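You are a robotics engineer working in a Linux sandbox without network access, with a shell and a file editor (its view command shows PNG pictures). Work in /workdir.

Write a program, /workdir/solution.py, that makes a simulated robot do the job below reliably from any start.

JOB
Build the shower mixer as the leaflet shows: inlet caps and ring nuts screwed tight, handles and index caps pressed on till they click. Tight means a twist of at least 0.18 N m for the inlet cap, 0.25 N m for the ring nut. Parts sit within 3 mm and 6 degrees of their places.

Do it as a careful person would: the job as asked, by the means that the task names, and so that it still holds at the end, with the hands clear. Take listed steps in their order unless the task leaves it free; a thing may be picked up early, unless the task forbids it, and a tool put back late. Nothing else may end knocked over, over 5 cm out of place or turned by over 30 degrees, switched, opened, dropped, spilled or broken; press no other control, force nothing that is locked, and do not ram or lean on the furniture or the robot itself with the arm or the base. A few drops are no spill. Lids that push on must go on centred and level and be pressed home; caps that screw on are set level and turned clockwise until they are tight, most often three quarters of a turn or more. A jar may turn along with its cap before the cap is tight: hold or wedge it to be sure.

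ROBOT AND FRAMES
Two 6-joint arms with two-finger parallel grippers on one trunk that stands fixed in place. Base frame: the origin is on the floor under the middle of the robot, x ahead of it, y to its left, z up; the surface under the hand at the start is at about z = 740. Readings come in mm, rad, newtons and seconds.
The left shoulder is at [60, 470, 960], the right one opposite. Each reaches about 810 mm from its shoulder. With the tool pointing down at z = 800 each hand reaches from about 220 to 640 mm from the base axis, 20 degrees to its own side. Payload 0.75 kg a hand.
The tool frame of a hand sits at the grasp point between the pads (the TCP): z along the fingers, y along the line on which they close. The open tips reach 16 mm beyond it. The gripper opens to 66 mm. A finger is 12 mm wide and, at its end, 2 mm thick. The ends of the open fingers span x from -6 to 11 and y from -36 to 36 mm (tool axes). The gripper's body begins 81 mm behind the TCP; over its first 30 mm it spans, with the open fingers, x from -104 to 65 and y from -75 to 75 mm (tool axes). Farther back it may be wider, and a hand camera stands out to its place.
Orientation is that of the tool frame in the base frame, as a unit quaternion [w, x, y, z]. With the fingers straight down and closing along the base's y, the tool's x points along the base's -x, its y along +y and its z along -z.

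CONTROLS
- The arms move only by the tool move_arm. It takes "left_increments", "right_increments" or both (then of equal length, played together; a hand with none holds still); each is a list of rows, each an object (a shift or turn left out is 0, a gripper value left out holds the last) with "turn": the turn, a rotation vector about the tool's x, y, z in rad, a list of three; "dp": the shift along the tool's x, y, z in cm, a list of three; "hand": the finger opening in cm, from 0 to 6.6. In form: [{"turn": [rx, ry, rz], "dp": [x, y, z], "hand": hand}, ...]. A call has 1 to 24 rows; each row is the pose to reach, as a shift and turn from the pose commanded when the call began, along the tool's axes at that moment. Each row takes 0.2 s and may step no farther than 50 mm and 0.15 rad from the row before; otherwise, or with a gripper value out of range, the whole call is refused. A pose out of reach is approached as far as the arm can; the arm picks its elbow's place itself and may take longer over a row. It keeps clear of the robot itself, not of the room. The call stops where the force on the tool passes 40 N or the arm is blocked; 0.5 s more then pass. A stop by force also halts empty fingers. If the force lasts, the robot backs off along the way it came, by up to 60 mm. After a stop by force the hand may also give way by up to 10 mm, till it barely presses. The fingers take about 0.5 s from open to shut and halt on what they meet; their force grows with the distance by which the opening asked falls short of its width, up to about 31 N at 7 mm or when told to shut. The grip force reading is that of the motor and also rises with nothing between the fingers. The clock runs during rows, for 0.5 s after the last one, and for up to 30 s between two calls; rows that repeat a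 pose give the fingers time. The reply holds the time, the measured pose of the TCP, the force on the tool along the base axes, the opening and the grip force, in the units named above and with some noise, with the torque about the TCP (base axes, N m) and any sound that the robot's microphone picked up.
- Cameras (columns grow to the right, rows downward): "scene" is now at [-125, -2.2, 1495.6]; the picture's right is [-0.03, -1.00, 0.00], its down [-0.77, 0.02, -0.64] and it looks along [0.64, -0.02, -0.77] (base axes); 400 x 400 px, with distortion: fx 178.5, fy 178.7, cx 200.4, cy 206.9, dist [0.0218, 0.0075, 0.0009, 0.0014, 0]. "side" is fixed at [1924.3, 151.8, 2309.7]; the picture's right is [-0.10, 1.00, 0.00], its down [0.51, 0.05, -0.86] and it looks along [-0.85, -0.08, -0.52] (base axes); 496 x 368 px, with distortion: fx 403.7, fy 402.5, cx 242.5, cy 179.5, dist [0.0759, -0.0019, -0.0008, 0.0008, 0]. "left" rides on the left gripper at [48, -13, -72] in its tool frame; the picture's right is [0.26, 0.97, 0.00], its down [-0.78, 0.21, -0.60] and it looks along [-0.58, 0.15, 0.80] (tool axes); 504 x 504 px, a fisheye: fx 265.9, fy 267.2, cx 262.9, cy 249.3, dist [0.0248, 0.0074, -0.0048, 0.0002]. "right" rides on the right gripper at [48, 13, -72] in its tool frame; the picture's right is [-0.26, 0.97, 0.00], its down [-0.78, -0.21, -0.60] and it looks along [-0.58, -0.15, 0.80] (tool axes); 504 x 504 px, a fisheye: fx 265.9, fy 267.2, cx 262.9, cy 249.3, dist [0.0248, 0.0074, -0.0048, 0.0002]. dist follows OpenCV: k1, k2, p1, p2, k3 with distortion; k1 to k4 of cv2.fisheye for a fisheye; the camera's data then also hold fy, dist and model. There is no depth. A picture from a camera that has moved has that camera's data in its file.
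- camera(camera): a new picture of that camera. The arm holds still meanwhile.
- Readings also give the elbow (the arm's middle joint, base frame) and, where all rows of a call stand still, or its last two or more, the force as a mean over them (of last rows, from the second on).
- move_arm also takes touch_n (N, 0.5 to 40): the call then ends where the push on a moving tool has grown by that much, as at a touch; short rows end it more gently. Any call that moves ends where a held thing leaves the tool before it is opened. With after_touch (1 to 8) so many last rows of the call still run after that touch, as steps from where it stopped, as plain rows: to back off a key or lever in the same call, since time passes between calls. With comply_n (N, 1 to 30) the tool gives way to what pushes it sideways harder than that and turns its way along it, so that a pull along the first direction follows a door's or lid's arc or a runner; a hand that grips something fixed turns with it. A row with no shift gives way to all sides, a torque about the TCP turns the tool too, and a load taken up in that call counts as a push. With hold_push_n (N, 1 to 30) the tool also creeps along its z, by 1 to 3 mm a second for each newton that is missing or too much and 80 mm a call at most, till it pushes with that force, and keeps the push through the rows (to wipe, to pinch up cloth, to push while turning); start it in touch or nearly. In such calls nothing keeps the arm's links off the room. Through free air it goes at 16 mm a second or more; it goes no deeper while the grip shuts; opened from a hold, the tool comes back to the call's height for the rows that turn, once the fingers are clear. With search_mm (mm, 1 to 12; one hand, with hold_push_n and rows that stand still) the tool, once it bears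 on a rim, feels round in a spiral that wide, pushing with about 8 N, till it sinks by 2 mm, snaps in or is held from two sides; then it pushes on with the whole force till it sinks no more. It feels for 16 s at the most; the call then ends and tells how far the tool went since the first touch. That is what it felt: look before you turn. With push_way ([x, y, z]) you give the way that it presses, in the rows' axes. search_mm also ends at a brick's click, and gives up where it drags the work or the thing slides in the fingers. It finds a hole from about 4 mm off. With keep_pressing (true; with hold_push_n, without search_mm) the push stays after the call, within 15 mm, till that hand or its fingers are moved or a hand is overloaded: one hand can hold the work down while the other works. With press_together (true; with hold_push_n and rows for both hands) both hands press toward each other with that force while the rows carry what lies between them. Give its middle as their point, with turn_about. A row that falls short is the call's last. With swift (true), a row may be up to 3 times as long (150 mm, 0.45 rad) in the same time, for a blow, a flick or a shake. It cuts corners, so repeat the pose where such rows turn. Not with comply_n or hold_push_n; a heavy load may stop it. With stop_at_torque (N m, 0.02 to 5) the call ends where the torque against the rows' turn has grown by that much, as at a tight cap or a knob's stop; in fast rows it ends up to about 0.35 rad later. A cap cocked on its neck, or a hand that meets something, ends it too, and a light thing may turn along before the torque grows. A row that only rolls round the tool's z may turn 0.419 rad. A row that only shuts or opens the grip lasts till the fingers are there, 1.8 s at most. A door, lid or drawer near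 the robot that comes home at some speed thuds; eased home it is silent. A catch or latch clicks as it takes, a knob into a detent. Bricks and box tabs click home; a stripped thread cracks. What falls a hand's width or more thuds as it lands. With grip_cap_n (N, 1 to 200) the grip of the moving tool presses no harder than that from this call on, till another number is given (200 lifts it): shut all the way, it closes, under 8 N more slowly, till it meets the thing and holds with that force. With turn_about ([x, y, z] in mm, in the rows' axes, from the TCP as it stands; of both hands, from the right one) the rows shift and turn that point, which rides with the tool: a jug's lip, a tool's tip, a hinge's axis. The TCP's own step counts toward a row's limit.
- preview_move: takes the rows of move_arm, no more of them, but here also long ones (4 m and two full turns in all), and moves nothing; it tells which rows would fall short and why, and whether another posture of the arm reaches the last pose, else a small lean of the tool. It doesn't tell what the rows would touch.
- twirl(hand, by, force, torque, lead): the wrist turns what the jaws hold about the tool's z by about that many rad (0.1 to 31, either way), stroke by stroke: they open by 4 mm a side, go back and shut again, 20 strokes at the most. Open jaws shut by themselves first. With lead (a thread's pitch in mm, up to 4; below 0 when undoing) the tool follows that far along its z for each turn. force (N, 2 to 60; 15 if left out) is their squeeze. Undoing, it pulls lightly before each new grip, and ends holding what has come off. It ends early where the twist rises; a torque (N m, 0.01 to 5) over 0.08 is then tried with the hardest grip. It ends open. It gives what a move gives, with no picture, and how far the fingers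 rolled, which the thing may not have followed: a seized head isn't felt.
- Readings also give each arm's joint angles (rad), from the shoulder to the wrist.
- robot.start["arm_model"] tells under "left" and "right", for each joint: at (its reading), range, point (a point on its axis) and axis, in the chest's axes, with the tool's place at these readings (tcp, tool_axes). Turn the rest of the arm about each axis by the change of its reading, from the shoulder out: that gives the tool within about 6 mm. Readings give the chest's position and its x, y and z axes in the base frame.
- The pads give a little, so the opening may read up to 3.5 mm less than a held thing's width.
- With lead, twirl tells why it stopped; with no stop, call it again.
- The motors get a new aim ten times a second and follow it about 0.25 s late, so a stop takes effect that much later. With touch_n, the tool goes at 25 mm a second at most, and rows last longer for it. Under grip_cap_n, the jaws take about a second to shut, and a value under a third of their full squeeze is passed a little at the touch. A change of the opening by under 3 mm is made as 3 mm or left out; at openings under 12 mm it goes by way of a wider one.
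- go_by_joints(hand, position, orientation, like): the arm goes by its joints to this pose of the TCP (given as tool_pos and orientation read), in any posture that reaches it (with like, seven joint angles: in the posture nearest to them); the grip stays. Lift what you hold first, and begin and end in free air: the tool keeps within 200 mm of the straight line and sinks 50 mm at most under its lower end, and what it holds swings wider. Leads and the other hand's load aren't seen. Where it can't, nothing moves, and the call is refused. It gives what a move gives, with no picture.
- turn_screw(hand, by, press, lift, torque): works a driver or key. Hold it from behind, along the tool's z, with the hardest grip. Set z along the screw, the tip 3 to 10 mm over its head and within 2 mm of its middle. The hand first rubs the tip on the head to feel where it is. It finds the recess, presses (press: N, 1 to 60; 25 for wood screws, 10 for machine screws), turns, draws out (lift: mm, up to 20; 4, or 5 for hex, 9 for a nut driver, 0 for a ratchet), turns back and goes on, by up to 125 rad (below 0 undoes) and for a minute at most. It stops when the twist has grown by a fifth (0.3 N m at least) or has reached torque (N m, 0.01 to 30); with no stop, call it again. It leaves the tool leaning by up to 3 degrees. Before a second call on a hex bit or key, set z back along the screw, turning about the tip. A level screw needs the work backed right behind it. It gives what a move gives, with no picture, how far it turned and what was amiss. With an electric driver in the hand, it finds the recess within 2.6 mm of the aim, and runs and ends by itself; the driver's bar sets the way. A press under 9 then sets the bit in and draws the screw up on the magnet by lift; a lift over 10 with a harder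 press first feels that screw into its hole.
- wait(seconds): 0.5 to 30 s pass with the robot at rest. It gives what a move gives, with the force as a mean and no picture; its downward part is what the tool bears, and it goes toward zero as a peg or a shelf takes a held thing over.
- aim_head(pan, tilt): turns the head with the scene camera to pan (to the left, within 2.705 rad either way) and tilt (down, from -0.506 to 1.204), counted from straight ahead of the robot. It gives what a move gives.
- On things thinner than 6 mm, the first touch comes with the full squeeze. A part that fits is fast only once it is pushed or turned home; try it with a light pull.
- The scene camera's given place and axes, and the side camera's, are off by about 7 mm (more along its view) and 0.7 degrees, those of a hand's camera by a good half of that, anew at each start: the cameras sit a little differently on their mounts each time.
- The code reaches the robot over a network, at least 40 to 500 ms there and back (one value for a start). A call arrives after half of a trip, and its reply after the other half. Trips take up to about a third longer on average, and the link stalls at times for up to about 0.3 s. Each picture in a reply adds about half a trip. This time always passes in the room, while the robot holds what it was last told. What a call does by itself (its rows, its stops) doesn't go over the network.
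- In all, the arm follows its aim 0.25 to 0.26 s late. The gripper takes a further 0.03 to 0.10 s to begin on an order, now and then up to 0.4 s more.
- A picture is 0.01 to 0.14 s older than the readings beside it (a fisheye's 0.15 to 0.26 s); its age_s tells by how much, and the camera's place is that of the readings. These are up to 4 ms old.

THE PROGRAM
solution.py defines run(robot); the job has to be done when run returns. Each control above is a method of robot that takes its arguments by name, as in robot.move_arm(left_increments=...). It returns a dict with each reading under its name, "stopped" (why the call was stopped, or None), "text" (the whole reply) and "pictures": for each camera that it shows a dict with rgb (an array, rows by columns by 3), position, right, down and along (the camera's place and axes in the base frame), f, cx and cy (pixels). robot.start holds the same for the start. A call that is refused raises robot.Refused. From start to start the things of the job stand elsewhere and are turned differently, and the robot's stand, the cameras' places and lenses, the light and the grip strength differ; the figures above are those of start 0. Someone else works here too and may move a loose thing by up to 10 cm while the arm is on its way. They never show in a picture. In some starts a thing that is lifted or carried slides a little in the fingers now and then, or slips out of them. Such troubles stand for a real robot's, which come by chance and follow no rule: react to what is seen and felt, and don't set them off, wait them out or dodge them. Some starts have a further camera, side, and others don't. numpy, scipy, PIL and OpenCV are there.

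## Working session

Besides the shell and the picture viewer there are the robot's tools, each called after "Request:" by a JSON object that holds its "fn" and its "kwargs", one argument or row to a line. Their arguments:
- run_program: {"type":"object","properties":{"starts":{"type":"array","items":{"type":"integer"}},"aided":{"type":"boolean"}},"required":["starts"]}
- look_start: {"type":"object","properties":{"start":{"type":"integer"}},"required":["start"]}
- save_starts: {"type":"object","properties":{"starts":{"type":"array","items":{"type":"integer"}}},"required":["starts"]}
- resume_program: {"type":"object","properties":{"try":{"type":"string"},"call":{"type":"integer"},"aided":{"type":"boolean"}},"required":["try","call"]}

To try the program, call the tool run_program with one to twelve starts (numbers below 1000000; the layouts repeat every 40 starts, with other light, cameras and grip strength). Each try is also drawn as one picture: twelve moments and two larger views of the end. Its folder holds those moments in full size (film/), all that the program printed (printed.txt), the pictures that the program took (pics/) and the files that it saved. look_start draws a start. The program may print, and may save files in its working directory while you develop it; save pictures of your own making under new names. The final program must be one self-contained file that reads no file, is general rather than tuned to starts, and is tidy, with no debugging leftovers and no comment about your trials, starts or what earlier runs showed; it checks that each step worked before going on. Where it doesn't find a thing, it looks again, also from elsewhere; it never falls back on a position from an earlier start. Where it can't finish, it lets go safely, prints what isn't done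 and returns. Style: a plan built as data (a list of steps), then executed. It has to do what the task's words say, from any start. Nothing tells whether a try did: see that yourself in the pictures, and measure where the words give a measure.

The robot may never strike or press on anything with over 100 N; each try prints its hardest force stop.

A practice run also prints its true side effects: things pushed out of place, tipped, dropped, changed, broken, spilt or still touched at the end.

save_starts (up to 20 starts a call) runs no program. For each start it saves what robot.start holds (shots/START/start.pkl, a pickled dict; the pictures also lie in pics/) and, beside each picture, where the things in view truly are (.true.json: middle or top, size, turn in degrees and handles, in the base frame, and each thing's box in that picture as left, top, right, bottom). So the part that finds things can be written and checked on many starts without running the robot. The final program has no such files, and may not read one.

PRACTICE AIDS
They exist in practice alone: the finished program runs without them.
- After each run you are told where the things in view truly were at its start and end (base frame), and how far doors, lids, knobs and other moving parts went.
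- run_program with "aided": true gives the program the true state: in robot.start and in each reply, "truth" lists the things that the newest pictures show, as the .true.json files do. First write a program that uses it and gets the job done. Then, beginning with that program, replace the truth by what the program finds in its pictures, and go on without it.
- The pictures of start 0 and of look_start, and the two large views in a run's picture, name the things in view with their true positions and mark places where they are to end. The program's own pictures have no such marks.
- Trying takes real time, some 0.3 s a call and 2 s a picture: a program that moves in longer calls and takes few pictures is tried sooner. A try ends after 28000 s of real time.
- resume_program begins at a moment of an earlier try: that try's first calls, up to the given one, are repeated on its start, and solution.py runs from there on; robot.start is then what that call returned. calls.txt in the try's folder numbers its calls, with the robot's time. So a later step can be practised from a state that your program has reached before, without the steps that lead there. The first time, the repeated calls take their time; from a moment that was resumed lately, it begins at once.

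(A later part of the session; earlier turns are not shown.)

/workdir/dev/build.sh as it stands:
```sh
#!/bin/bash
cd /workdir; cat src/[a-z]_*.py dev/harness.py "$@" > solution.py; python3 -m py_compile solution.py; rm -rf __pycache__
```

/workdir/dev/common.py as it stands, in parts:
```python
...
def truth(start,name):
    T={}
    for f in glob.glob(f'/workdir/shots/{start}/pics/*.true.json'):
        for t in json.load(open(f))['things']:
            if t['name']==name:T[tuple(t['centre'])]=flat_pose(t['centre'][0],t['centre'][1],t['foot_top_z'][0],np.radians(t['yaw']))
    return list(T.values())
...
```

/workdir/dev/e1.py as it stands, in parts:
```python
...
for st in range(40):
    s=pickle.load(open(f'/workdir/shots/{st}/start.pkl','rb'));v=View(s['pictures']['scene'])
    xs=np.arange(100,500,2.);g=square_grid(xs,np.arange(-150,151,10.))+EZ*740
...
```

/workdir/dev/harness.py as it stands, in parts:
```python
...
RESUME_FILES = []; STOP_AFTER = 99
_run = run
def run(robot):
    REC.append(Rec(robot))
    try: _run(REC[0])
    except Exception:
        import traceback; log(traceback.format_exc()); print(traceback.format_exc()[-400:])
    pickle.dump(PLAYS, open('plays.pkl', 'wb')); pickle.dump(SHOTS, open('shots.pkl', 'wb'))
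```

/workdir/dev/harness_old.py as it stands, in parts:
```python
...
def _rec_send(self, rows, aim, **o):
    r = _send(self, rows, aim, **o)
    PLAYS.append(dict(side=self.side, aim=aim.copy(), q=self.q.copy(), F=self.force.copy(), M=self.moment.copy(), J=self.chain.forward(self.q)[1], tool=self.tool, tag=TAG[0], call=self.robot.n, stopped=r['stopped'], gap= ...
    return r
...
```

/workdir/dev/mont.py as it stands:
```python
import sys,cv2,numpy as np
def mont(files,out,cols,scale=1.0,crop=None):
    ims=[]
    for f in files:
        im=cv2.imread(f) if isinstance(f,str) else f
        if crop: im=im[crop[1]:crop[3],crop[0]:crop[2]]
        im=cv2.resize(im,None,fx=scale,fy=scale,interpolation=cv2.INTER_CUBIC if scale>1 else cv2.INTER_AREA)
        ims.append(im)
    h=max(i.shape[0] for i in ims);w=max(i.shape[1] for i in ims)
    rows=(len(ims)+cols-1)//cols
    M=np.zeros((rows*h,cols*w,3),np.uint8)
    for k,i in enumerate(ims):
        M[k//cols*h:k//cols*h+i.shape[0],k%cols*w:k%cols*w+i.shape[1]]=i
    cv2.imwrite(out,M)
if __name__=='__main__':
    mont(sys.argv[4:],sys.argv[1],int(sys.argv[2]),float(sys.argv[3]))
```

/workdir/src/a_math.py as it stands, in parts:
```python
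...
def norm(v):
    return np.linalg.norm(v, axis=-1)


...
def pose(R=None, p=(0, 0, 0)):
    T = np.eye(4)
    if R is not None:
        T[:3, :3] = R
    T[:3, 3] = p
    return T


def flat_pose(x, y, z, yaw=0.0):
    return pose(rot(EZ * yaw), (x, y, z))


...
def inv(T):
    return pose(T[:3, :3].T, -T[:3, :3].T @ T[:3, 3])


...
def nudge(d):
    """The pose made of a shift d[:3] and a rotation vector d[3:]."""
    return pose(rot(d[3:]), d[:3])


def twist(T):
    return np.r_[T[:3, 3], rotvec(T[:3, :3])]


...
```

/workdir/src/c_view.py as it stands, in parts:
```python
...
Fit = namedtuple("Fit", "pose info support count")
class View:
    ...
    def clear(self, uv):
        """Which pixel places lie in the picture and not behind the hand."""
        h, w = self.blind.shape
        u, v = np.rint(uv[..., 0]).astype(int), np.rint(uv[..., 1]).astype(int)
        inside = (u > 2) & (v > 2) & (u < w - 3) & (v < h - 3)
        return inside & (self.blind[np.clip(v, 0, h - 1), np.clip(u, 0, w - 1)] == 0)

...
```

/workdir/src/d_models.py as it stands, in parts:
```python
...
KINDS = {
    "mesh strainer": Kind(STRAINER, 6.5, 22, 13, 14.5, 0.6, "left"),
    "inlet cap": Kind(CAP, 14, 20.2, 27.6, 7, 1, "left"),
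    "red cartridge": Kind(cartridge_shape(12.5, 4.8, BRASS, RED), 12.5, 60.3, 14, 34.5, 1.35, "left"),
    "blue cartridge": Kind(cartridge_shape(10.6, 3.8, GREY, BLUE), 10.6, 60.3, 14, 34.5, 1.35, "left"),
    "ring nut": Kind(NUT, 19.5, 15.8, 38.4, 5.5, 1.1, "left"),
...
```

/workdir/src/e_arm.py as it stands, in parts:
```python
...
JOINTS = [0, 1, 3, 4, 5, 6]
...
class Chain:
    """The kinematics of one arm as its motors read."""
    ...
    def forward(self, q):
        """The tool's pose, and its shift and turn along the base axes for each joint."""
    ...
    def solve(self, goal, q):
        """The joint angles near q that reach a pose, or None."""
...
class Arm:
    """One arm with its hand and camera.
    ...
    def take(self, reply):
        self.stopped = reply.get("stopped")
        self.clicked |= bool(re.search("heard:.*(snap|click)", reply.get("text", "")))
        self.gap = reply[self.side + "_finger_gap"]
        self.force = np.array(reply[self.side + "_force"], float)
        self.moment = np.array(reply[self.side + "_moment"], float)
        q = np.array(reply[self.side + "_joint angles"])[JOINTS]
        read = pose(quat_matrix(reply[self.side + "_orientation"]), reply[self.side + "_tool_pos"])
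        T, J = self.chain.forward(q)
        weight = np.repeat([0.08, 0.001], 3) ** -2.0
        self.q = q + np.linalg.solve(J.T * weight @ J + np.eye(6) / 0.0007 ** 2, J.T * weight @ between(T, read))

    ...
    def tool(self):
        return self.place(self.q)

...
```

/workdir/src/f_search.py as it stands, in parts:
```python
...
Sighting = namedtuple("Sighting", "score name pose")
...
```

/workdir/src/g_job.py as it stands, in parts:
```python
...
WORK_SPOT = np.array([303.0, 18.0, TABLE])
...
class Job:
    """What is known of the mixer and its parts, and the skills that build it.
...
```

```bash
        """Fetch a part and put it on its place, unless it is there already; returns its arm."""
        arm, join = self.take_turn(KINDS[step.part].side), JOINS[step.part]
        height = self.height_of(arm, step) if attempt else None
        if height is None or height > join.rest + 4:
            arm.clicked = False
            self.fetch(arm, step.part, attempt)
            for again in range(5):
                self.line_up(arm, step)
                if self.mate(arm, step, again):
                    break
            else:
                raise Trouble(f"the {step.part} does not go on")
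            self.let_go(arm)
            height = self.height_of(arm, step)
            if height is None or height > join.rest + 4:
                log('NOT SEATED?')  # DEV
        return arm

    def screw_on(self, step, attempt):
        """Put a part on its thread and turn it clockwise, stroke by stroke, till it is tight."""
        arm, kind, join = self.put_on(step, attempt), KINDS[step.part], JOINS[step.part]
        point = apply(self.body[arm.side], (*step.at, join.home + 4.5))
        gap, tries = kind.width + 16, 0

        def at(roll, z=0.0):
            return pose(rot(EZ * (arm.bearing(point) + roll)) @ DOWN, point + EZ * z) @ pose(None, -TIPS)

        def turn(start, end, pace, **options):
            path = [arm.joints_for(at(start, -1.5))]
            for roll in np.linspace(start, end, math.ceil((start - end) / pace) + 1)[1:]:
                path.append(arm.joints_for(at(roll, -1.5), path[-1]))
            return arm.follow(path, **options)

        arm.go(at(0, kind.height + 8), hand=gap)
        arm.settle(at(0, kind.height + 8), 2.5, 4, tries=5)
        for _ in range(9):
            offset = arm.joints_for(at(0))[5]
            arm.push(at(arm.q[5] - offset), step=5)
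            arm.roll_to(2.85)
            arm.push(at(2.8 - offset))
            arm.settle(at(2.8 - offset))
            arm.shut()
            log('   regrip', arm.gap, offset)  # DEV
            if abs(arm.gap - kind.width + 1) > 3:
                raise Trouble(f"the fingers did not close on the {step.part}")
            stages = np.linspace(2.8, -2.45, 4) - offset
            if not all(turn(a, b, 0.13, rest=0, stop_at_torque=0.15) for a, b in zip(stages, stages[1:])):
                roll, twists = arm.q[5] - offset, []
                log('   stop at', _, roll, arm.moment[2])  # DEV
                for by in (0.0, 0.1, 0.2, 0.3):
                    turn(roll - by, roll - by - 0.1, 0.025)
                    twists.append(arm.moment[2])
                    log('      twist', arm.moment[2], arm.gap, arm.q[5], between(at(roll - by - 0.1), arm.tool)[:3], arm.force); peek(arm, step)  # DEV
                tries += max(twists) > 0.15
                if max(twists) > join.twist + 0.1 or tries == 3:
                    break
            arm.play([arm.aim] * 2, gap)
        arm.play([arm.aim] * 2, gap)
        self.rise(arm, point[2] + max(kind.height, self.top - join.home) + 5, 8)
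        height = self.height_of(arm, step)
        if not tries:
            raise Trouble(f"the {step.part} does not get tight")

    def press_on(self, step, attempt):
        """Put a part on and press it with the shut fingertips till it clicks."""
        arm, kind, join = self.put_on(step, attempt), KINDS[step.part], JOINS[step.part]
        touch = arm.over(apply(self.body[arm.side], (*step.at, join.rest + kind.height))) @ pose(None, -TIPS)
        arm.go(moved(touch, EZ * 12), hand=0)
        arm.go(moved(touch, EZ * 4), step=4)
        arm.settle(moved(touch, EZ * 4), 1.2, 2)
        drift = np.zeros(3)
        for depth in range(8, 50, 4):
            path = arm.route([moved(touch, drift - EZ * depth)], 8, 0.1)
            pressed = arm.follow(path[:1] + path[-1:])
            drift += 0.6 * between(arm.tool, touch)[:3] * [1, 1, 0]
            log('      press', depth, between(touch, arm.tool)[:3], arm.force, arm.clicked)  # DEV
            if arm.clicked or not pressed or arm.force[2] > 34:
                break
        arm.push(moved(touch, EZ * 15), step=8)
        arm.resync()
        self.height_of(arm, step)
        if not arm.clicked:
            raise Trouble(f"the {step.part} does not click")

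    def recover(self):
        """Free the hands after a mishap: stand down what is held, open and rise."""
        for arm in self.arms.values():
            if self.load and KINDS[self.load[0]].side == arm.side:
                if arm.gap > 5:
                    self.rise(arm)
                    self.set_down(arm)
                self.load = None
            if arm.tool[2, 3] < TRAVEL:
                arm.release(arm.gap + 14)
            self.rise(arm, step=12)


# ---------------------------------------------------------------- the plan

Step = namedtuple("Step", "skill part at")
NECKS, HOT, COLD = [(0, -NECK_Y), (0, NECK_Y)], (-TOWER_X, 0), (TOWER_X, 0)
PLAN = [
    Step(Job.draw_near, "mixer body", None),
    *(Step(Job.put_on, "mesh strainer", at) for at in NECKS),
    *(Step(Job.screw_on, "inlet cap", at) for at in NECKS),
    Step(Job.put_on, "red cartridge", HOT),
    Step(Job.put_on, "blue cartridge", COLD),
    *(Step(Job.screw_on, "ring nut", at) for at in (HOT, COLD)),
    *(Step(Job.put_on, "chrome sleeve", at) for at in (HOT, COLD)),
    Step(Job.put_on, PLATE, (0, 0)),
    Step(Job.press_on, "red handle", HOT),
    Step(Job.press_on, "blue handle", COLD),
    Step(Job.press_on, "red index cap", HOT),
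    Step(Job.press_on, "blue index cap", COLD),
]


def carry_out(job, step, mishaps):
    """Try a step a few times; tells whether it got done."""
    for attempt in range(4):
        try:
            step.skill(job, step, attempt)
            return True
        except mishaps as trouble:
            print(f"{step.part}: {trouble}")
            log('TROUBLE', trouble, relation(step))  # DEV
        try:
            job.recover()
        except mishaps as trouble:
            print(f"while freeing the hands: {trouble}")
            log('TROUBLE in recover', trouble)  # DEV
    return False


def run(robot):
    job, mishaps = Job(robot), (Trouble, robot.Refused)
    left = list(PLAN)
    job, left = dev_begin(job, left)  # DEV
    while left and carry_out(job, left[0], mishaps):
        step = left.pop(0)
        if step.at:
            job.built.append(step)
        dev_step(job, step, left)  # DEV
    for arm in job.arms.values():
        try:
            job.park(arm)
        except mishaps as trouble:
            print(f"while clearing the hands: {trouble}")
    print("Not done: " + ", ".join(step.part for step in left) if left else "The mixer is built.")
E
python3 - <<'E'
p='/workdir/src/f_search.py';s=open(p).read()
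s=s.replace('''def pin_down(''','''def refits(view, shape, T, offsets, turn):
    """Fits of a shape that may have been shifted by these offsets and turned by up to an angle."""
    tiles = [moved(T, shift) @ flat_pose(0, 0, 0, yaw)
             for shift in square_grid(offsets, offsets) for yaw in np.arange(-turn, turn + 0.01, 0.04)]
    return [view.fit(shape, inv(view.pose) @ guess, loose([4, 4, 2], [0.004, 0.004, 0.04]), (5, 4, 3, 2, 1.2, 0.8, 0.8))
            for _, guess in sweep(view, shape, tiles)[:6]]


def pin_down(''')
open(p,'w').write(s)
E
cp dev/harness.py dev/harness_old.py
cat > dev/harness.py <<'E'


import pickle, time, os
np.set_printoptions(suppress=True, linewidth=250, precision=1)
LOGF = open('log.txt', 'w'); SHOTS = []; TAG = ['']; PLAYS = []; REC = []; RESUME = {}; SUMMARY = []
def log(*a):
    print(REC[0].n, *[round(float(x), 2) if isinstance(x, (float, np.floating)) else x for x in a], file=LOGF, flush=True)
class Rec:
    def __init__(s, robot): s.r = robot; s.start = robot.start; s.Refused = robot.Refused; s.n = 0; s.truth = {}; s.note(robot.start)
    def note(s, r):
        s.last = r
        seen = {}
        for t in r.get('truth') or []: seen.setdefault(t['name'], []).append(t)
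        s.truth.update(seen)
    def __getattr__(s, name):
        f = getattr(s.r, name)
        def g(**kw):
            s.n += 1; r = f(**kw); s.note(r)
            if name != 'camera':
                extra = [l for l in r['text'].split('\n') if not l.startswith(('clock', 'left', 'right', 'chest', 'head', 'stops so far'))]
                if extra or r['stopped']: log('   CALL', name, {k: v for k, v in kw.items() if k in ('stop_at_torque',)}, '|', ' / '.join(extra)[:200])
            return r
        return g
_look = Arm.look
def _rec_look(self):
    v = _look(self)
    pic = dict(self.robot.last['pictures'][self.side])
    SHOTS.append(dict(pic=pic, truth=self.robot.last.get('truth'), pose=v.pose, gap=v.gap, white=v.white, mount=self.mount, side=self.side, tag=TAG[0], call=self.robot.n, q=v.q, fits=[], built=list(BUILT), body=JOB[0].body.get(self.side)))
    return v
Arm.look = _rec_look
BUILT = []; JOB = []
def show(name, shape, fit): SHOTS[-1]['fits'].append((name, fit.pose))
_send = Arm.send
def _rec_send(self, rows, aim, **o):
    r = _send(self, rows, aim, **o)
    PLAYS.append(dict(side=self.side, aim=aim.copy(), q=self.q.copy(), F=self.force.copy(), M=self.moment.copy(), J=self.chain.forward(self.q)[1], tool=self.tool, tag=TAG[0], call=self.robot.n, stopped=self.stopped, gap=self.gap, o=o, clock=self.robot.last['clock'], trail=self.trail.copy()))
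    return r
Arm.send = _rec_send
def true_pose(t): return flat_pose(t['centre'][0], t['centre'][1], t['foot_top_z'][0], math.radians(t['yaw']))
def truth_of(name): return [(t['centre'], t['yaw']) for t in REC[0].truth.get(name, [])]
def relation(step):
    T = REC[0].truth
    if not step.at or 'mixer body' not in T or step.part not in T: return ''
    B = true_pose(T['mixer body'][0]); p = apply(B, (*step.at, 0))
    t = min(T[step.part], key=lambda t: norm(t['centre'][:2] - p[:2]))
    return f"TRUE off {apply(inv(B), t['centre'])[:2] - step.at} z {np.array(t['foot_top_z']) - 740} tilt {t['tilt']} yaw {t['yaw']} body {B[:2, 3]} {math.degrees(yaw_of(B)):.0f}"
def peek(arm, step):
    if REC[0].truth: arm.look(); log('      peek', relation(step))
def dev_begin(job, left):
    robot = REC[0]; JOB.append(job)
    if robot.start['clock'] > 0.5:
        for f in RESUME_FILES:
            D = pickle.load(open(f, 'rb'))
            if abs(D['clock'] - robot.start['clock']) < 0.5: break
        else: raise RuntimeError('no checkpoint')
        robot.n = D['n']; robot.truth = D['truth']
        for side, a in D['arms'].items():
            arm = job.arms[side]; arm.__dict__.update({k: v for k, v in a.items() if k != 'chain'}); arm.chain.__dict__.update(a['chain'])
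        job.body = D['body']; job.surveyed = D['surveyed']; job.parts = {k: [Sighting(*s) for s in v] for k, v in D['parts'].items()}
        left = PLAN[D['done']:]; job.built = PLAN[1:D['done']]; BUILT[:] = [(s.part, s.at) for s in job.built]
    TAG[0] = left[0].part
    return job, left
def dev_step(job, step, left):
    robot = REC[0]; done = len(PLAN) - len(left); BUILT[:] = [(s.part, s.at) for s in job.built]
    D = dict(n=robot.n, truth=robot.truth, clock=robot.last['clock'], done=done, body=job.body, surveyed=job.surveyed, parts={k: [tuple(s) for s in v] for k, v in job.parts.items()},
             arms={k: {**{a: b for a, b in v.__dict__.items() if a != 'robot'}, 'chain': v.chain.__dict__} for k, v in job.arms.items()})
    pickle.dump(D, open(f'ck_{done}.pkl', 'wb'))
    log('DONE', done, step.part, 't=%.0f' % robot.last['clock'], relation(step))
    TAG[0] = left[0].part if left else 'end'
    if done >= STOP_AFTER: left.clear()
RESUME_FILES = []; STOP_AFTER = 99
_run = run
def run(robot):
    REC.append(Rec(robot))
    try: _run(REC[0])
    except Exception:
        import traceback; log(traceback.format_exc()); print(traceback.format_exc()[-400:])
    pickle.dump(PLAYS, open('plays.pkl', 'wb')); pickle.dump(SHOTS, open('shots.pkl', 'wb'))
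E
dev/build.sh; python3 -m pyflakes solution.py 2>&1 | head; df -h /workdir | tail -1; du -sh runs
```

```text
python3.13: No module named pyflakes
/dev/vda        252G  3.1G   79G   4% /
1.4G	runs
```

```bash
cd /workdir/dev; cat > mock.py <<'E'
from common import *
import io,contextlib
LOG=[]
def log(*a):LOG.append(a)
show=peek=dev_step=lambda *a:None
relation=truth_of=lambda *a:''
dev_begin=lambda job,left:(JOB.append(job) or job,left)
class Mock:
    class Refused(Exception):pass
    def __init__(s,st):
        s.start=pickle.load(open(f'/workdir/shots/{st}/start.pkl','rb'));s.t=0;s.n=0;s.pics=0
        s.ch={k:Chain(s.start,k) for k in('left','right')};s.q={k:np.array(s.start[k+'_joint angles'])[JOINTS] for k in s.ch};s.gap={k:66. for k in s.ch};s.turned=0
        s.cmd={k:s.ch[k].forward(s.q[k])[0] for k in s.ch}
        s.body=truth(st,'mixer body')[0];s.parts=[Sighting(.9,n,T) for n in KINDS for T in truth(st,n)]
        while sum(p.name=='mesh strainer' for p in s.parts)<2:s.parts.append(Sighting(.9,'mesh strainer',flat_pose(470,470+len(s.parts),744)))
    def reply(s,stopped=None):
        r=dict(stopped=stopped,text='heard: snap')
        for k in s.ch:
            T=s.ch[k].forward(s.q[k])[0]
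            r.update({k+'_finger_gap':s.gap[k],k+'_force':[0,0,0],k+'_moment':[0,0,.5],k+'_joint angles':np.insert(s.q[k],2,0),k+'_orientation':Rotation.from_matrix(T[:3,:3]).as_quat()[[3,0,1,2]],k+'_tool_pos':T[:3,3]})
        return r
    def move_arm(s,stop_at_torque=None,**kw):
        (key,rows),=kw.items();k=key.split('_')[0];assert 1<=len(rows)<=24;T0=s.cmd[k];prev=np.eye(4);s.n+=1;s.t+=.2*len(rows)+.8
        for r in rows:
            D=nudge(np.r_[np.array(r.get('dp',[0,0,0]))*10,r['turn']]);d=twist(inv(prev)@D);prev=D
            assert norm(d[:3])<50 and(norm(d[3:])<.15 or norm(d[:5])<1e-6 and abs(d[5])<.419),d
            s.q[k]=s.ch[k].solve(T0@D,s.q[k]);assert s.q[k] is not None
            if 'hand' in r:
                if r['hand']>0:s.gap[k]=r['hand']*10
                elif s.gap[k]!=WIDTH[0]:
                    s.gap[k]=WIDTH[0]
                    if WIDTH[0]==8:s.body=flat_pose(*(WORK_SPOT+np.random.uniform(-15,15,3)*[1,1,0]),np.random.uniform(-3,3))
        s.cmd[k]=T0@D
        s.turned+=bool(stop_at_torque)
        return s.reply('torque' if stop_at_torque and s.turned%11==0 else None)
    def go_by_joints(s,**kw):return s.reply()
class V:
    def __init__(s,arm):s.pose=arm.tool@arm.mount;s.arm=arm;R.pics+=1;R.t+=.3
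    def fit(s,shape,T,*a):return Fit(T,np.eye(6),.9,300)
Arm.look=lambda a:V(a);Arm.find_fingers=lambda a,v:True;Arm.calibrate=lambda a,v,f:1.
_i=Arm.__init__
def init(a,*x):_i(a,*x);a.trail*=0
Arm.__init__=init
search_body=lambda v:Fit(inv(v.pose)@R.body,np.eye(6),.9,300)
spot_parts=lambda v,names:[p for p in R.parts if p.name in names]
fit_held=lambda v,m,n,h:Fit(inv(m)@h,None,.9,100)
_g=Job.grasp;LEAN={}
def g(j,arm,name,view,part,attempt=0,by_web=False):
    WIDTH[0]=40 if by_web else KINDS[name].width-1;R.parts=[p for p in R.parts if norm(p.pose[:3,3]-part[:3,3])>10];r=_g(j,arm,name,view,part,attempt,by_web)
    LEAN.setdefault(name+'w'*by_web,[]).append(math.acos(min(1,-j.load[1][2,2])));return r
Job.grasp=g
_s=Job.set_down
def sd(j,arm):_s(j,arm);R.parts.append(j.parts[arm.side][0])
Job.set_down=sd
for st in map(int,sys.argv[1:]):
    R=Mock(st);WIDTH=[8];JOB=[];LOG.clear();o=io.StringIO()
    with contextlib.redirect_stdout(o):run(R)
    print(st,R.n,R.pics,round(R.t),o.getvalue().strip().replace('\n',' | ')[:300])
for n,v in LEAN.items():print(n,np.round([np.mean(v),np.max(v)],2),end='; ')
E
time python3 mock.py 0 1 2 3 4 5 6 7 8 9 10 11 2>&1 | tail -30
```

```text
Traceback (most recent call last):
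  File "/workdir/dev/mock.py", line 57, in <module>
    with contextlib.redirect_stdout(o):run(R)
                                       ~~~^^^
  File "/workdir/src/g_job.py", line 555, in run
    job, left = dev_begin(job, left)  # DEV
                ^^^^^^^^^
NameError: name 'dev_begin' is not defined
real	0m0.460s
user	0m0.495s
sys	0m0.098s
```

```bash
cd /workdir/dev; sed -i '1s/.*/exec(open("common.py").read())/' mock.py; time python3 mock.py 0 1 2 3 4 5 6 7 8 9 10 11 2>&1 | tail -30
```

```text
0 478 124 1084 The mixer is built.
1 478 124 1089 The mixer is built.
2 480 125 1093 The mixer is built.
3 480 125 1097 The mixer is built.
4 478 124 1092 The mixer is built.
5 480 124 1097 The mixer is built.
6 479 124 1095 The mixer is built.
7 479 124 1092 The mixer is built.
8 471 126 1082 mesh strainer: no mesh strainer is to be seen | The mixer is built.
9 481 124 1100 The mixer is built.
10 480 124 1101 The mixer is built.
11 481 124 1106 The mixer is built.
mesh strainer [0.12 0.13]; inlet cap [0.12 0.13]; red cartridge [0.12 0.13]; blue cartridge [0.12 0.13]; ring nut [0.23 0.42]; chrome sleeve [0.22 0.4 ]; cover platew [0.17 0.54]; cover plate [0. 0.]; red handle [0.2  0.21]; blue handle [0.2  0.21]; red index cap [0.2  0.21]; blue index cap [0.2 0.2]; 
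real	0m52.025s
user	0m52.119s
sys	0m0.092s
```

Request:
{"fn": "run_program", "kwargs": {
  "starts": [1,12,22,30],
  "aided": true
}}

```text
start 1: the program ran to its end; ended at 84 s after 47 calls; force stops 0; side effects: none; picture: runs/017_start1/film.png
truly, at the start (base frame, mm): mixer body middle [455.0, 31.0, 769.0], turned 68.0 degrees; mesh strainer middle [460.0, 421.0, 755.0], turned -89.0 degrees; red cartridge middle [534.0, 349.0, 774.0], turned -138.0 degrees; chrome sleeve middle [551.0, -176.0, 762.0], turned -89.0 degrees; mesh strainer middle [461.0, 366.0, 755.0], turned -89.0 degrees; blue cartridge middle [543.0, 304.0, 774.0], turned 70.0 degrees; chrome sleeve middle [554.0, -340.0, 762.0], turned -89.0 degrees; cover plate middle [635.0, -257.0, 749.0], turned -89.0 degrees; inlet cap middle [462.0, 311.0, 754.0], turned -89.0 degrees; ring nut middle [621.0, 385.0, 752.0], turned -89.0 degrees; red handle middle [475.0, -219.0, 759.0], turned -89.0 degrees; red index cap middle [446.0, -162.0, 749.0], turned -89.0 degrees; inlet cap middle [464.0, 249.0, 754.0], turned -89.0 degrees; ring nut middle [623.0, 295.0, 752.0], turned -89.0 degrees; blue handle middle [476.0, -299.0, 759.0], turned -89.0 degrees; blue index cap middle [449.0, -358.0, 749.0], turned -89.0 degrees
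truly, at the end (base frame, mm): mixer body middle [309.0, 21.0, 769.0], turned 102.0 degrees; mesh strainer middle [460.0, 421.0, 755.0], turned -89.0 degrees; red cartridge middle [534.0, 349.0, 774.0], turned -138.0 degrees; chrome sleeve middle [551.0, -176.0, 762.0], turned -89.0 degrees; mesh strainer middle [461.0, 366.0, 755.0], turned -89.0 degrees; blue cartridge middle [543.0, 304.0, 774.0], turned 70.0 degrees; chrome sleeve middle [554.0, -340.0, 762.0], turned -89.0 degrees; cover plate middle [635.0, -257.0, 749.0], turned -89.0 degrees; inlet cap middle [462.0, 311.0, 754.0], turned -89.0 degrees; ring nut middle [621.0, 385.0, 752.0], turned -89.0 degrees; red handle middle [475.0, -219.0, 759.0], turned -89.0 degrees; red index cap middle [446.0, -162.0, 749.0], turned -89.0 degrees; inlet cap middle [464.0, 249.0, 754.0], turned -89.0 degrees; ring nut middle [623.0, 295.0, 752.0], turned -89.0 degrees; blue handle middle [476.0, -299.0, 759.0], turned -89.0 degrees; blue index cap middle [449.0, -358.0, 749.0], turned -89.0 degrees
line 1643, in run
    dev_step(job, step, left)  # DEV
    ~~~~~~~~^^^^^^^^^^^^^^^^^
  File "solution.py", line 1714, in dev_step
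    D = dict(n=robot.n, truth=robot.truth, clock=robot.last['clock'], done=done, body=job.body, surveyed=job.surveyed, parts={k: [tuple(s) for s in v] for k, v in job.parts.items()},
                                                 ~~~~~~~~~~^^^^^^^^^
KeyError: 'clock'

start 12: the program ran to its end; ended at 102 s after 50 calls; force stops 0; side effects: none; picture: runs/017_start12/film.png
truly, at the start (base frame, mm): mixer body middle [487.0, -1.0, 769.0], turned 111.0 degrees; mesh strainer middle [464.0, 373.0, 755.0], turned -94.0 degrees; red cartridge middle [502.0, 232.0, 774.0], turned 180.0 degrees; chrome sleeve middle [547.0, -221.0, 762.0], turned -90.0 degrees; mesh strainer middle [461.0, 318.0, 755.0], turned -94.0 degrees; blue cartridge middle [559.0, 241.0, 774.0], turned -3.0 degrees; chrome sleeve middle [547.0, -385.0, 762.0], turned -90.0 degrees; cover plate middle [630.0, -303.0, 749.0], turned -90.0 degrees; inlet cap middle [457.0, 263.0, 754.0], turned -94.0 degrees; ring nut middle [621.0, 322.0, 752.0], turned -94.0 degrees; red handle middle [470.0, -263.0, 759.0], turned -90.0 degrees; red index cap middle [442.0, -205.0, 749.0], turned -90.0 degrees; inlet cap middle [452.0, 201.0, 754.0], turned -94.0 degrees; ring nut middle [615.0, 232.0, 752.0], turned -94.0 degrees; blue handle middle [470.0, -343.0, 759.0], turned -90.0 degrees; blue index cap middle [442.0, -401.0, 749.0], turned -90.0 degrees
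truly, at the end (base frame, mm): mixer body middle [306.0, 39.0, 769.0], turned 139.0 degrees; mesh strainer middle [464.0, 373.0, 755.0], turned -94.0 degrees; red cartridge middle [502.0, 232.0, 774.0], turned 180.0 degrees; chrome sleeve middle [547.0, -221.0, 762.0], turned -90.0 degrees; mesh strainer middle [461.0, 318.0, 755.0], turned -94.0 degrees; blue cartridge middle [559.0, 241.0, 774.0], turned -3.0 degrees; chrome sleeve middle [547.0, -385.0, 762.0], turned -90.0 degrees; cover plate middle [630.0, -303.0, 749.0], turned -90.0 degrees; inlet cap middle [457.0, 263.0, 754.0], turned -94.0 degrees; ring nut middle [621.0, 322.0, 752.0], turned -94.0 degrees; red handle middle [470.0, -263.0, 759.0], turned -90.0 degrees; red index cap middle [442.0, -205.0, 749.0], turned -90.0 degrees; inlet cap middle [452.0, 201.0, 754.0], turned -94.0 degrees; ring nut middle [615.0, 232.0, 752.0], turned -94.0 degrees; blue handle middle [470.0, -343.0, 759.0], turned -90.0 degrees; blue index cap middle [442.0, -401.0, 749.0], turned -90.0 degrees
line 1643, in run
    dev_step(job, step, left)  # DEV
    ~~~~~~~~^^^^^^^^^^^^^^^^^
  File "solution.py", line 1714, in dev_step
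    D = dict(n=robot.n, truth=robot.truth, clock=robot.last['clock'], done=done, body=job.body, surveyed=job.surveyed, parts={k: [tuple(s) for s in v] for k, v in job.parts.items()},
                                                 ~~~~~~~~~~^^^^^^^^^
KeyError: 'clock'

start 22: the program ran to its end; ended at 90 s after 51 calls; force stops 0; side effects: none; picture: runs/017_start22/film.png
truly, at the start (base frame, mm): mixer body middle [469.0, 40.0, 769.0], turned -30.0 degrees; red cartridge middle [509.0, 289.0, 774.0], turned -84.0 degrees; chrome sleeve middle [550.0, -173.0, 762.0], turned -100.0 degrees; blue cartridge middle [550.0, 332.0, 774.0], turned 40.0 degrees; chrome sleeve middle [521.0, -334.0, 762.0], turned -100.0 degrees; cover plate middle [617.0, -268.0, 749.0], turned -100.0 degrees; inlet cap middle [457.0, 313.0, 754.0], turned -89.0 degrees; ring nut middle [616.0, 385.0, 752.0], turned -89.0 degrees; red handle middle [467.0, -200.0, 759.0], turned -100.0 degrees; red index cap middle [449.0, -138.0, 749.0], turned -100.0 degrees; inlet cap middle [458.0, 251.0, 754.0], turned -89.0 degrees; ring nut middle [617.0, 295.0, 752.0], turned -89.0 degrees; blue handle middle [452.0, -279.0, 759.0], turned -100.0 degrees; blue index cap middle [414.0, -331.0, 749.0], turned -100.0 degrees; trim tray middle [530.0, -253.0, 746.0], turned -100.0 degrees; cartridge tray middle [541.0, 339.0, 746.0], turned -89.0 degrees
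truly, at the end (base frame, mm): mixer body middle [300.0, 29.0, 769.0], turned -13.0 degrees; mesh strainer middle [455.0, 423.0, 755.0], turned -89.0 degrees; red cartridge middle [509.0, 289.0, 774.0], turned -84.0 degrees; chrome sleeve middle [550.0, -173.0, 762.0], turned -100.0 degrees; mesh strainer middle [456.0, 368.0, 755.0], turned -89.0 degrees; blue cartridge middle [550.0, 332.0, 774.0], turned 40.0 degrees; chrome sleeve middle [521.0, -334.0, 762.0], turned -100.0 degrees; cover plate middle [617.0, -268.0, 749.0], turned -100.0 degrees; inlet cap middle [457.0, 313.0, 754.0], turned -89.0 degrees; ring nut middle [616.0, 385.0, 752.0], turned -89.0 degrees; red handle middle [467.0, -200.0, 759.0], turned -100.0 degrees; red index cap middle [449.0, -138.0, 749.0], turned -100.0 degrees; inlet cap middle [458.0, 251.0, 754.0], turned -89.0 degrees; ring nut middle [617.0, 295.0, 752.0], turned -89.0 degrees; blue handle middle [452.0, -279.0, 759.0], turned -100.0 degrees; blue index cap middle [414.0, -331.0, 749.0], turned -100.0 degrees
line 1643, in run
    dev_step(job, step, left)  # DEV
    ~~~~~~~~^^^^^^^^^^^^^^^^^
  File "solution.py", line 1714, in dev_step
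    D = dict(n=robot.n, truth=robot.truth, clock=robot.last['clock'], done=done, body=job.body, surveyed=job.surveyed, parts={k: [tuple(s) for s in v] for k, v in job.parts.items()},
                                                 ~~~~~~~~~~^^^^^^^^^
KeyError: 'clock'

start 30: the program ran to its end; ended at 98 s after 48 calls; force stops 0; side effects: none; picture: runs/017_start30/film.png
truly, at the start (base frame, mm): mixer body middle [561.0, 26.0, 769.0], turned 78.0 degrees; red cartridge middle [503.0, 367.0, 774.0], turned -15.0 degrees; chrome sleeve middle [551.0, -209.0, 762.0], turned -94.0 degrees; mesh strainer middle [465.0, 360.0, 755.0], turned -90.0 degrees; blue cartridge middle [550.0, 389.0, 774.0], turned -145.0 degrees; chrome sleeve middle [540.0, -372.0, 762.0], turned -94.0 degrees; cover plate middle [628.0, -296.0, 749.0], turned -94.0 degrees; inlet cap middle [465.0, 305.0, 754.0], turned -90.0 degrees; ring nut middle [625.0, 375.0, 752.0], turned -90.0 degrees; red handle middle [471.0, -246.0, 759.0], turned -94.0 degrees; red index cap middle [447.0, -186.0, 749.0], turned -94.0 degrees; inlet cap middle [465.0, 243.0, 754.0], turned -90.0 degrees; ring nut middle [625.0, 285.0, 752.0], turned -90.0 degrees; blue handle middle [466.0, -325.0, 759.0], turned -94.0 degrees; blue index cap middle [434.0, -381.0, 749.0], turned -94.0 degrees; trim tray middle [540.0, -290.0, 746.0], turned -94.0 degrees
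truly, at the end (base frame, mm): mixer body middle [322.0, 29.0, 769.0], turned 122.0 degrees; red cartridge middle [503.0, 367.0, 774.0], turned -15.0 degrees; chrome sleeve middle [551.0, -209.0, 762.0], turned -94.0 degrees; mesh strainer middle [465.0, 360.0, 755.0], turned -90.0 degrees; blue cartridge middle [550.0, 389.0, 774.0], turned -145.0 degrees; chrome sleeve middle [540.0, -372.0, 762.0], turned -94.0 degrees; cover plate middle [628.0, -296.0, 749.0], turned -94.0 degrees; inlet cap middle [465.0, 305.0, 754.0], turned -90.0 degrees; ring nut middle [625.0, 375.0, 752.0], turned -90.0 degrees; red handle middle [471.0, -246.0, 759.0], turned -94.0 degrees; red index cap middle [447.0, -186.0, 749.0], turned -94.0 degrees; inlet cap middle [465.0, 243.0, 754.0], turned -90.0 degrees; ring nut middle [625.0, 285.0, 752.0], turned -90.0 degrees; blue handle middle [466.0, -325.0, 759.0], turned -94.0 degrees; blue index cap middle [434.0, -381.0, 749.0], turned -94.0 degrees; cartridge tray middle [550.0, 330.0, 746.0], turned -90.0 degrees
line 1643, in run
    dev_step(job, step, left)  # DEV
    ~~~~~~~~^^^^^^^^^^^^^^^^^
  File "solution.py", line 1714, in dev_step
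    D = dict(n=robot.n, truth=robot.truth, clock=robot.last['clock'], done=done, body=job.body, surveyed=job.surveyed, parts={k: [tuple(s) for s in v] for k, v in job.parts.items()},
                                                 ~~~~~~~~~~^^^^^^^^^
KeyError: 'clock'
```

```bash
cd /workdir; python3 - <<'E'
p='dev/harness.py';s=open(p).read()
s=s.replace("        s.last = r\n","        s.last = r; s.clock = r.get('clock', getattr(s, '_c', 0)) if 'clock' in r else s.clock\n".replace("r.get('clock', getattr(s, '_c', 0))","r['clock']"))
s=s.replace("robot.last['clock']","robot.clock")
a=s.index("    if robot.start['clock'] > 0.5:");b=s.index("        robot.n = D['n']")
s=s[:a]+"    if RESUME:\n        D = RESUME\n"+s[b:]
s=s.replace("    robot = REC[0]; done =","    robot = REC[0]; robot.wait(seconds=0.5); done =").replace("D = dict(n=robot.n,","D = dict(start={k: v for k, v in robot.start.items() if k != 'truth'}, n=robot.n,")
s=s.replace("    try: _run(REC[0])","""    if robot.start['clock'] > 0.5:
        RESUME.update(min((pickle.load(open(f, 'rb')) for f in RESUME_FILES), key=lambda D: abs(D['clock'] - robot.start['clock']))); REC[0].start = RESUME['start']
    try: _run(REC[0])""")
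open(p,'w').write(s)
E
dev/build.sh; cat runs/017_start12/log.txt | cut -c1-200
```

```text
13 left cal 0.58 [488.9  -8.7 740. ] [ 0.  -0.1 -0.   2.8 -2.2  2.2]
13 body at [488.9  -8.7 740. ] [([487.0, -1.0, 769.0], 111.0)]
19       settle 3 [ 0.3 -0.3  0. ] [-1.  -7.3  7.2]
27 body at [308.   34.4 740.1] [([306.0, 39.0, 769.0], 139.0)]
37 left cal 0.54 [309.4  33.6 739.9] [-0.   0.1 -0.5  2.7 -2.1  2.6]
50 right cal 0.56 [302.3  46.5 740.3] [ 0.1  0.2 -0.2  2.7 -1.1 -6.4]
50 Traceback (most recent call last):
  File "solution.py", line 1724, in run
    try: _run(REC[0])
         ~~~~^^^^^^^^
  File "solution.py", line 1643, in run
    dev_step(job, step, left)  # DEV
    ~~~~~~~~^^^^^^^^^^^^^^^^^
  File "solution.py", line 1714, in dev_step
    D = dict(n=robot.n, truth=robot.truth, clock=robot.last['clock'], done=done, body=job.body, surveyed=job.surveyed, parts={k: [tuple(s) for s in v] for k, v in job.parts.items()},
                                                 ~~~~~~~~~~^^^^^^^^^
KeyError: 'clock'
```

Request:
{"fn": "run_program", "kwargs": {
  "starts": [1,12,22,30],
  "aided": true
}}

```text
start 1: the program ran to its end; ended at 1442 s after 936 calls; force stops 0; side effects: none; picture: runs/018_start1/film.png
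truly, at the start (base frame, mm): mixer body middle [455.0, 31.0, 769.0], turned 68.0 degrees; mesh strainer middle [460.0, 421.0, 755.0], turned -89.0 degrees; red cartridge middle [534.0, 349.0, 774.0], turned -138.0 degrees; chrome sleeve middle [551.0, -176.0, 762.0], turned -89.0 degrees; mesh strainer middle [461.0, 366.0, 755.0], turned -89.0 degrees; blue cartridge middle [543.0, 304.0, 774.0], turned 70.0 degrees; chrome sleeve middle [554.0, -340.0, 762.0], turned -89.0 degrees; cover plate middle [635.0, -257.0, 749.0], turned -89.0 degrees; inlet cap middle [462.0, 311.0, 754.0], turned -89.0 degrees; ring nut middle [621.0, 385.0, 752.0], turned -89.0 degrees; red handle middle [475.0, -219.0, 759.0], turned -89.0 degrees; red index cap middle [446.0, -162.0, 749.0], turned -89.0 degrees; inlet cap middle [464.0, 249.0, 754.0], turned -89.0 degrees; ring nut middle [623.0, 295.0, 752.0], turned -89.0 degrees; blue handle middle [476.0, -299.0, 759.0], turned -89.0 degrees; blue index cap middle [449.0, -358.0, 749.0], turned -89.0 degrees
truly, at the end (base frame, mm): mixer body middle [301.0, 23.0, 769.0], turned 88.0 degrees; red cartridge middle [300.0, -20.0, 800.0], turned 178.0 degrees; chrome sleeve middle [303.0, 65.0, 794.0], turned -55.0 degrees; blue cartridge middle [303.0, 64.0, 800.0], turned 31.0 degrees; chrome sleeve middle [300.0, -19.0, 794.0], turned -37.0 degrees; cover plate middle [302.0, 23.0, 797.0], turned -92.0 degrees; inlet cap middle [254.0, 24.0, 783.0], turned -165.0 degrees; ring nut middle [302.0, 65.0, 795.0], turned -169.0 degrees; red handle middle [300.0, -20.0, 829.0], turned -57.0 degrees; red index cap middle [300.0, -19.0, 846.0], turned -65.0 degrees; inlet cap middle [348.0, 21.0, 783.0], turned -150.0 degrees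; ring nut middle [299.0, -19.0, 795.0], turned -155.0 degrees; blue handle middle [303.0, 64.0, 829.0], turned -44.0 degrees; blue index cap middle [303.0, 64.0, 845.0], turned -39.0 degrees; cartridge tray middle [547.0, 338.0, 746.0], turned -89.0 degrees; trim tray middle [547.0, -258.0, 746.0], turned -89.0 degrees
The mixer is built.

start 12: the program ran to its end; ended at 1735 s after 999 calls; force stops 0; side effects: none; picture: runs/018_start12/film.png
truly, at the start (base frame, mm): mixer body middle [487.0, -1.0, 769.0], turned 111.0 degrees; mesh strainer middle [464.0, 373.0, 755.0], turned -94.0 degrees; red cartridge middle [502.0, 232.0, 774.0], turned 180.0 degrees; chrome sleeve middle [547.0, -221.0, 762.0], turned -90.0 degrees; mesh strainer middle [461.0, 318.0, 755.0], turned -94.0 degrees; blue cartridge middle [559.0, 241.0, 774.0], turned -3.0 degrees; chrome sleeve middle [547.0, -385.0, 762.0], turned -90.0 degrees; cover plate middle [630.0, -303.0, 749.0], turned -90.0 degrees; inlet cap middle [457.0, 263.0, 754.0], turned -94.0 degrees; ring nut middle [621.0, 322.0, 752.0], turned -94.0 degrees; red handle middle [470.0, -263.0, 759.0], turned -90.0 degrees; red index cap middle [442.0, -205.0, 749.0], turned -90.0 degrees; inlet cap middle [452.0, 201.0, 754.0], turned -94.0 degrees; ring nut middle [615.0, 232.0, 752.0], turned -94.0 degrees; blue handle middle [470.0, -343.0, 759.0], turned -90.0 degrees; blue index cap middle [442.0, -401.0, 749.0], turned -90.0 degrees
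truly, at the end (base frame, mm): mixer body middle [306.0, 40.0, 769.0], turned 133.0 degrees; red cartridge middle [335.0, 9.0, 800.0], turned 155.0 degrees; chrome sleeve middle [336.0, 9.0, 794.0], turned -58.0 degrees; blue cartridge middle [278.0, 70.0, 800.0], turned -42.0 degrees; chrome sleeve middle [279.0, 70.0, 794.0], turned -35.0 degrees; cover plate middle [308.0, 39.0, 797.0], turned -47.0 degrees; inlet cap middle [341.0, 72.0, 783.0], turned -156.0 degrees; ring nut middle [278.0, 71.0, 795.0], turned 154.0 degrees; red handle middle [335.0, 9.0, 829.0], turned -57.0 degrees; red index cap middle [335.0, 9.0, 845.0], turned -65.0 degrees; inlet cap middle [272.0, 8.0, 783.0], turned -157.0 degrees; ring nut middle [335.0, 9.0, 795.0], turned -164.0 degrees; blue handle middle [278.0, 70.0, 829.0], turned -78.0 degrees; blue index cap middle [278.0, 71.0, 846.0], turned -38.0 degrees; trim tray middle [542.0, -303.0, 746.0], turned -90.0 degrees; cartridge tray middle [543.0, 282.0, 746.0], turned -94.0 degrees
blue handle: the blue handle does not go on
The mixer is built.

start 22: the program ran to its end; ended at 1315 s after 823 calls; force stops 0; side effects: none; picture: runs/018_start22/film.png
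truly, at the start (base frame, mm): mixer body middle [469.0, 40.0, 769.0], turned -30.0 degrees; red cartridge middle [509.0, 289.0, 774.0], turned -84.0 degrees; chrome sleeve middle [550.0, -173.0, 762.0], turned -100.0 degrees; blue cartridge middle [550.0, 332.0, 774.0], turned 40.0 degrees; chrome sleeve middle [521.0, -334.0, 762.0], turned -100.0 degrees; cover plate middle [617.0, -268.0, 749.0], turned -100.0 degrees; inlet cap middle [457.0, 313.0, 754.0], turned -89.0 degrees; ring nut middle [616.0, 385.0, 752.0], turned -89.0 degrees; red handle middle [467.0, -200.0, 759.0], turned -100.0 degrees; red index cap middle [449.0, -138.0, 749.0], turned -100.0 degrees; inlet cap middle [458.0, 251.0, 754.0], turned -89.0 degrees; ring nut middle [617.0, 295.0, 752.0], turned -89.0 degrees; blue handle middle [452.0, -279.0, 759.0], turned -100.0 degrees; blue index cap middle [414.0, -331.0, 749.0], turned -100.0 degrees; trim tray middle [530.0, -253.0, 746.0], turned -100.0 degrees; cartridge tray middle [541.0, 339.0, 746.0], turned -89.0 degrees
truly, at the end (base frame, mm): mixer body middle [299.0, 34.0, 769.0], turned -12.0 degrees; red cartridge middle [257.0, 43.0, 800.0], turned -124.0 degrees; chrome sleeve middle [339.0, 24.0, 794.0], turned -69.0 degrees; blue cartridge middle [340.0, 24.0, 800.0], turned -5.0 degrees; chrome sleeve middle [257.0, 42.0, 794.0], turned -46.0 degrees; cover plate middle [297.0, 33.0, 797.0], turned 168.0 degrees; inlet cap middle [309.0, 80.0, 783.0], turned -159.0 degrees; ring nut middle [340.0, 25.0, 795.0], turned -170.0 degrees; red handle middle [257.0, 43.0, 829.0], turned -65.0 degrees; red index cap middle [257.0, 43.0, 845.0], turned -72.0 degrees; inlet cap middle [288.0, -12.0, 783.0], turned -160.0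 degrees; ring nut middle [258.0, 43.0, 795.0], turned -170.0 degrees; blue handle middle [340.0, 24.0, 829.0], turned -65.0 degrees; blue index cap middle [340.0, 24.0, 845.0], turned -61.0 degrees; cartridge tray middle [541.0, 339.0, 746.0], turned -89.0 degrees; trim tray middle [530.0, -253.0, 746.0], turned -100.0 degrees
The mixer is built.

start 30: the program ran to its end; ended at 1420 s after 830 calls; force stops 0; side effects: none; picture: runs/018_start30/film.png
truly, at the start (base frame, mm): mixer body middle [561.0, 26.0, 769.0], turned 78.0 degrees; red cartridge middle [503.0, 367.0, 774.0], turned -15.0 degrees; chrome sleeve middle [551.0, -209.0, 762.0], turned -94.0 degrees; mesh strainer middle [465.0, 360.0, 755.0], turned -90.0 degrees; blue cartridge middle [550.0, 389.0, 774.0], turned -145.0 degrees; chrome sleeve middle [540.0, -372.0, 762.0], turned -94.0 degrees; cover plate middle [628.0, -296.0, 749.0], turned -94.0 degrees; inlet cap middle [465.0, 305.0, 754.0], turned -90.0 degrees; ring nut middle [625.0, 375.0, 752.0], turned -90.0 degrees; red handle middle [471.0, -246.0, 759.0], turned -94.0 degrees; red index cap middle [447.0, -186.0, 749.0], turned -94.0 degrees; inlet cap middle [465.0, 243.0, 754.0], turned -90.0 degrees; ring nut middle [625.0, 285.0, 752.0], turned -90.0 degrees; blue handle middle [466.0, -325.0, 759.0], turned -94.0 degrees; blue index cap middle [434.0, -381.0, 749.0], turned -94.0 degrees; trim tray middle [540.0, -290.0, 746.0], turned -94.0 degrees
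truly, at the end (base frame, mm): mixer body middle [300.0, 26.0, 769.0], turned 143.0 degrees; red cartridge middle [334.0, 1.0, 800.0], turned -66.0 degrees; chrome sleeve middle [334.0, 1.0, 794.0], turned -64.0 degrees; blue cartridge middle [267.0, 51.0, 800.0], turned 161.0 degrees; chrome sleeve middle [267.0, 51.0, 794.0], turned -38.0 degrees; cover plate middle [302.0, 26.0, 797.0], turned -37.0 degrees; inlet cap middle [272.0, -12.0, 783.0], turned -177.0 degrees; ring nut middle [334.0, 1.0, 795.0], turned -172.0 degrees; red handle middle [334.0, 1.0, 829.0], turned -61.0 degrees; red index cap middle [334.0, 1.0, 845.0], turned -70.0 degrees; inlet cap middle [328.0, 64.0, 783.0], turned -147.0 degrees; ring nut middle [267.0, 51.0, 795.0], turned -169.0 degrees; blue handle middle [267.0, 51.0, 829.0], turned -45.0 degrees; blue index cap middle [267.0, 51.0, 846.0], turned -38.0 degrees; trim tray middle [540.0, -290.0, 746.0], turned -94.0 degrees; cartridge tray middle [550.0, 330.0, 746.0], turned -90.0 degrees
The mixer is built.
```

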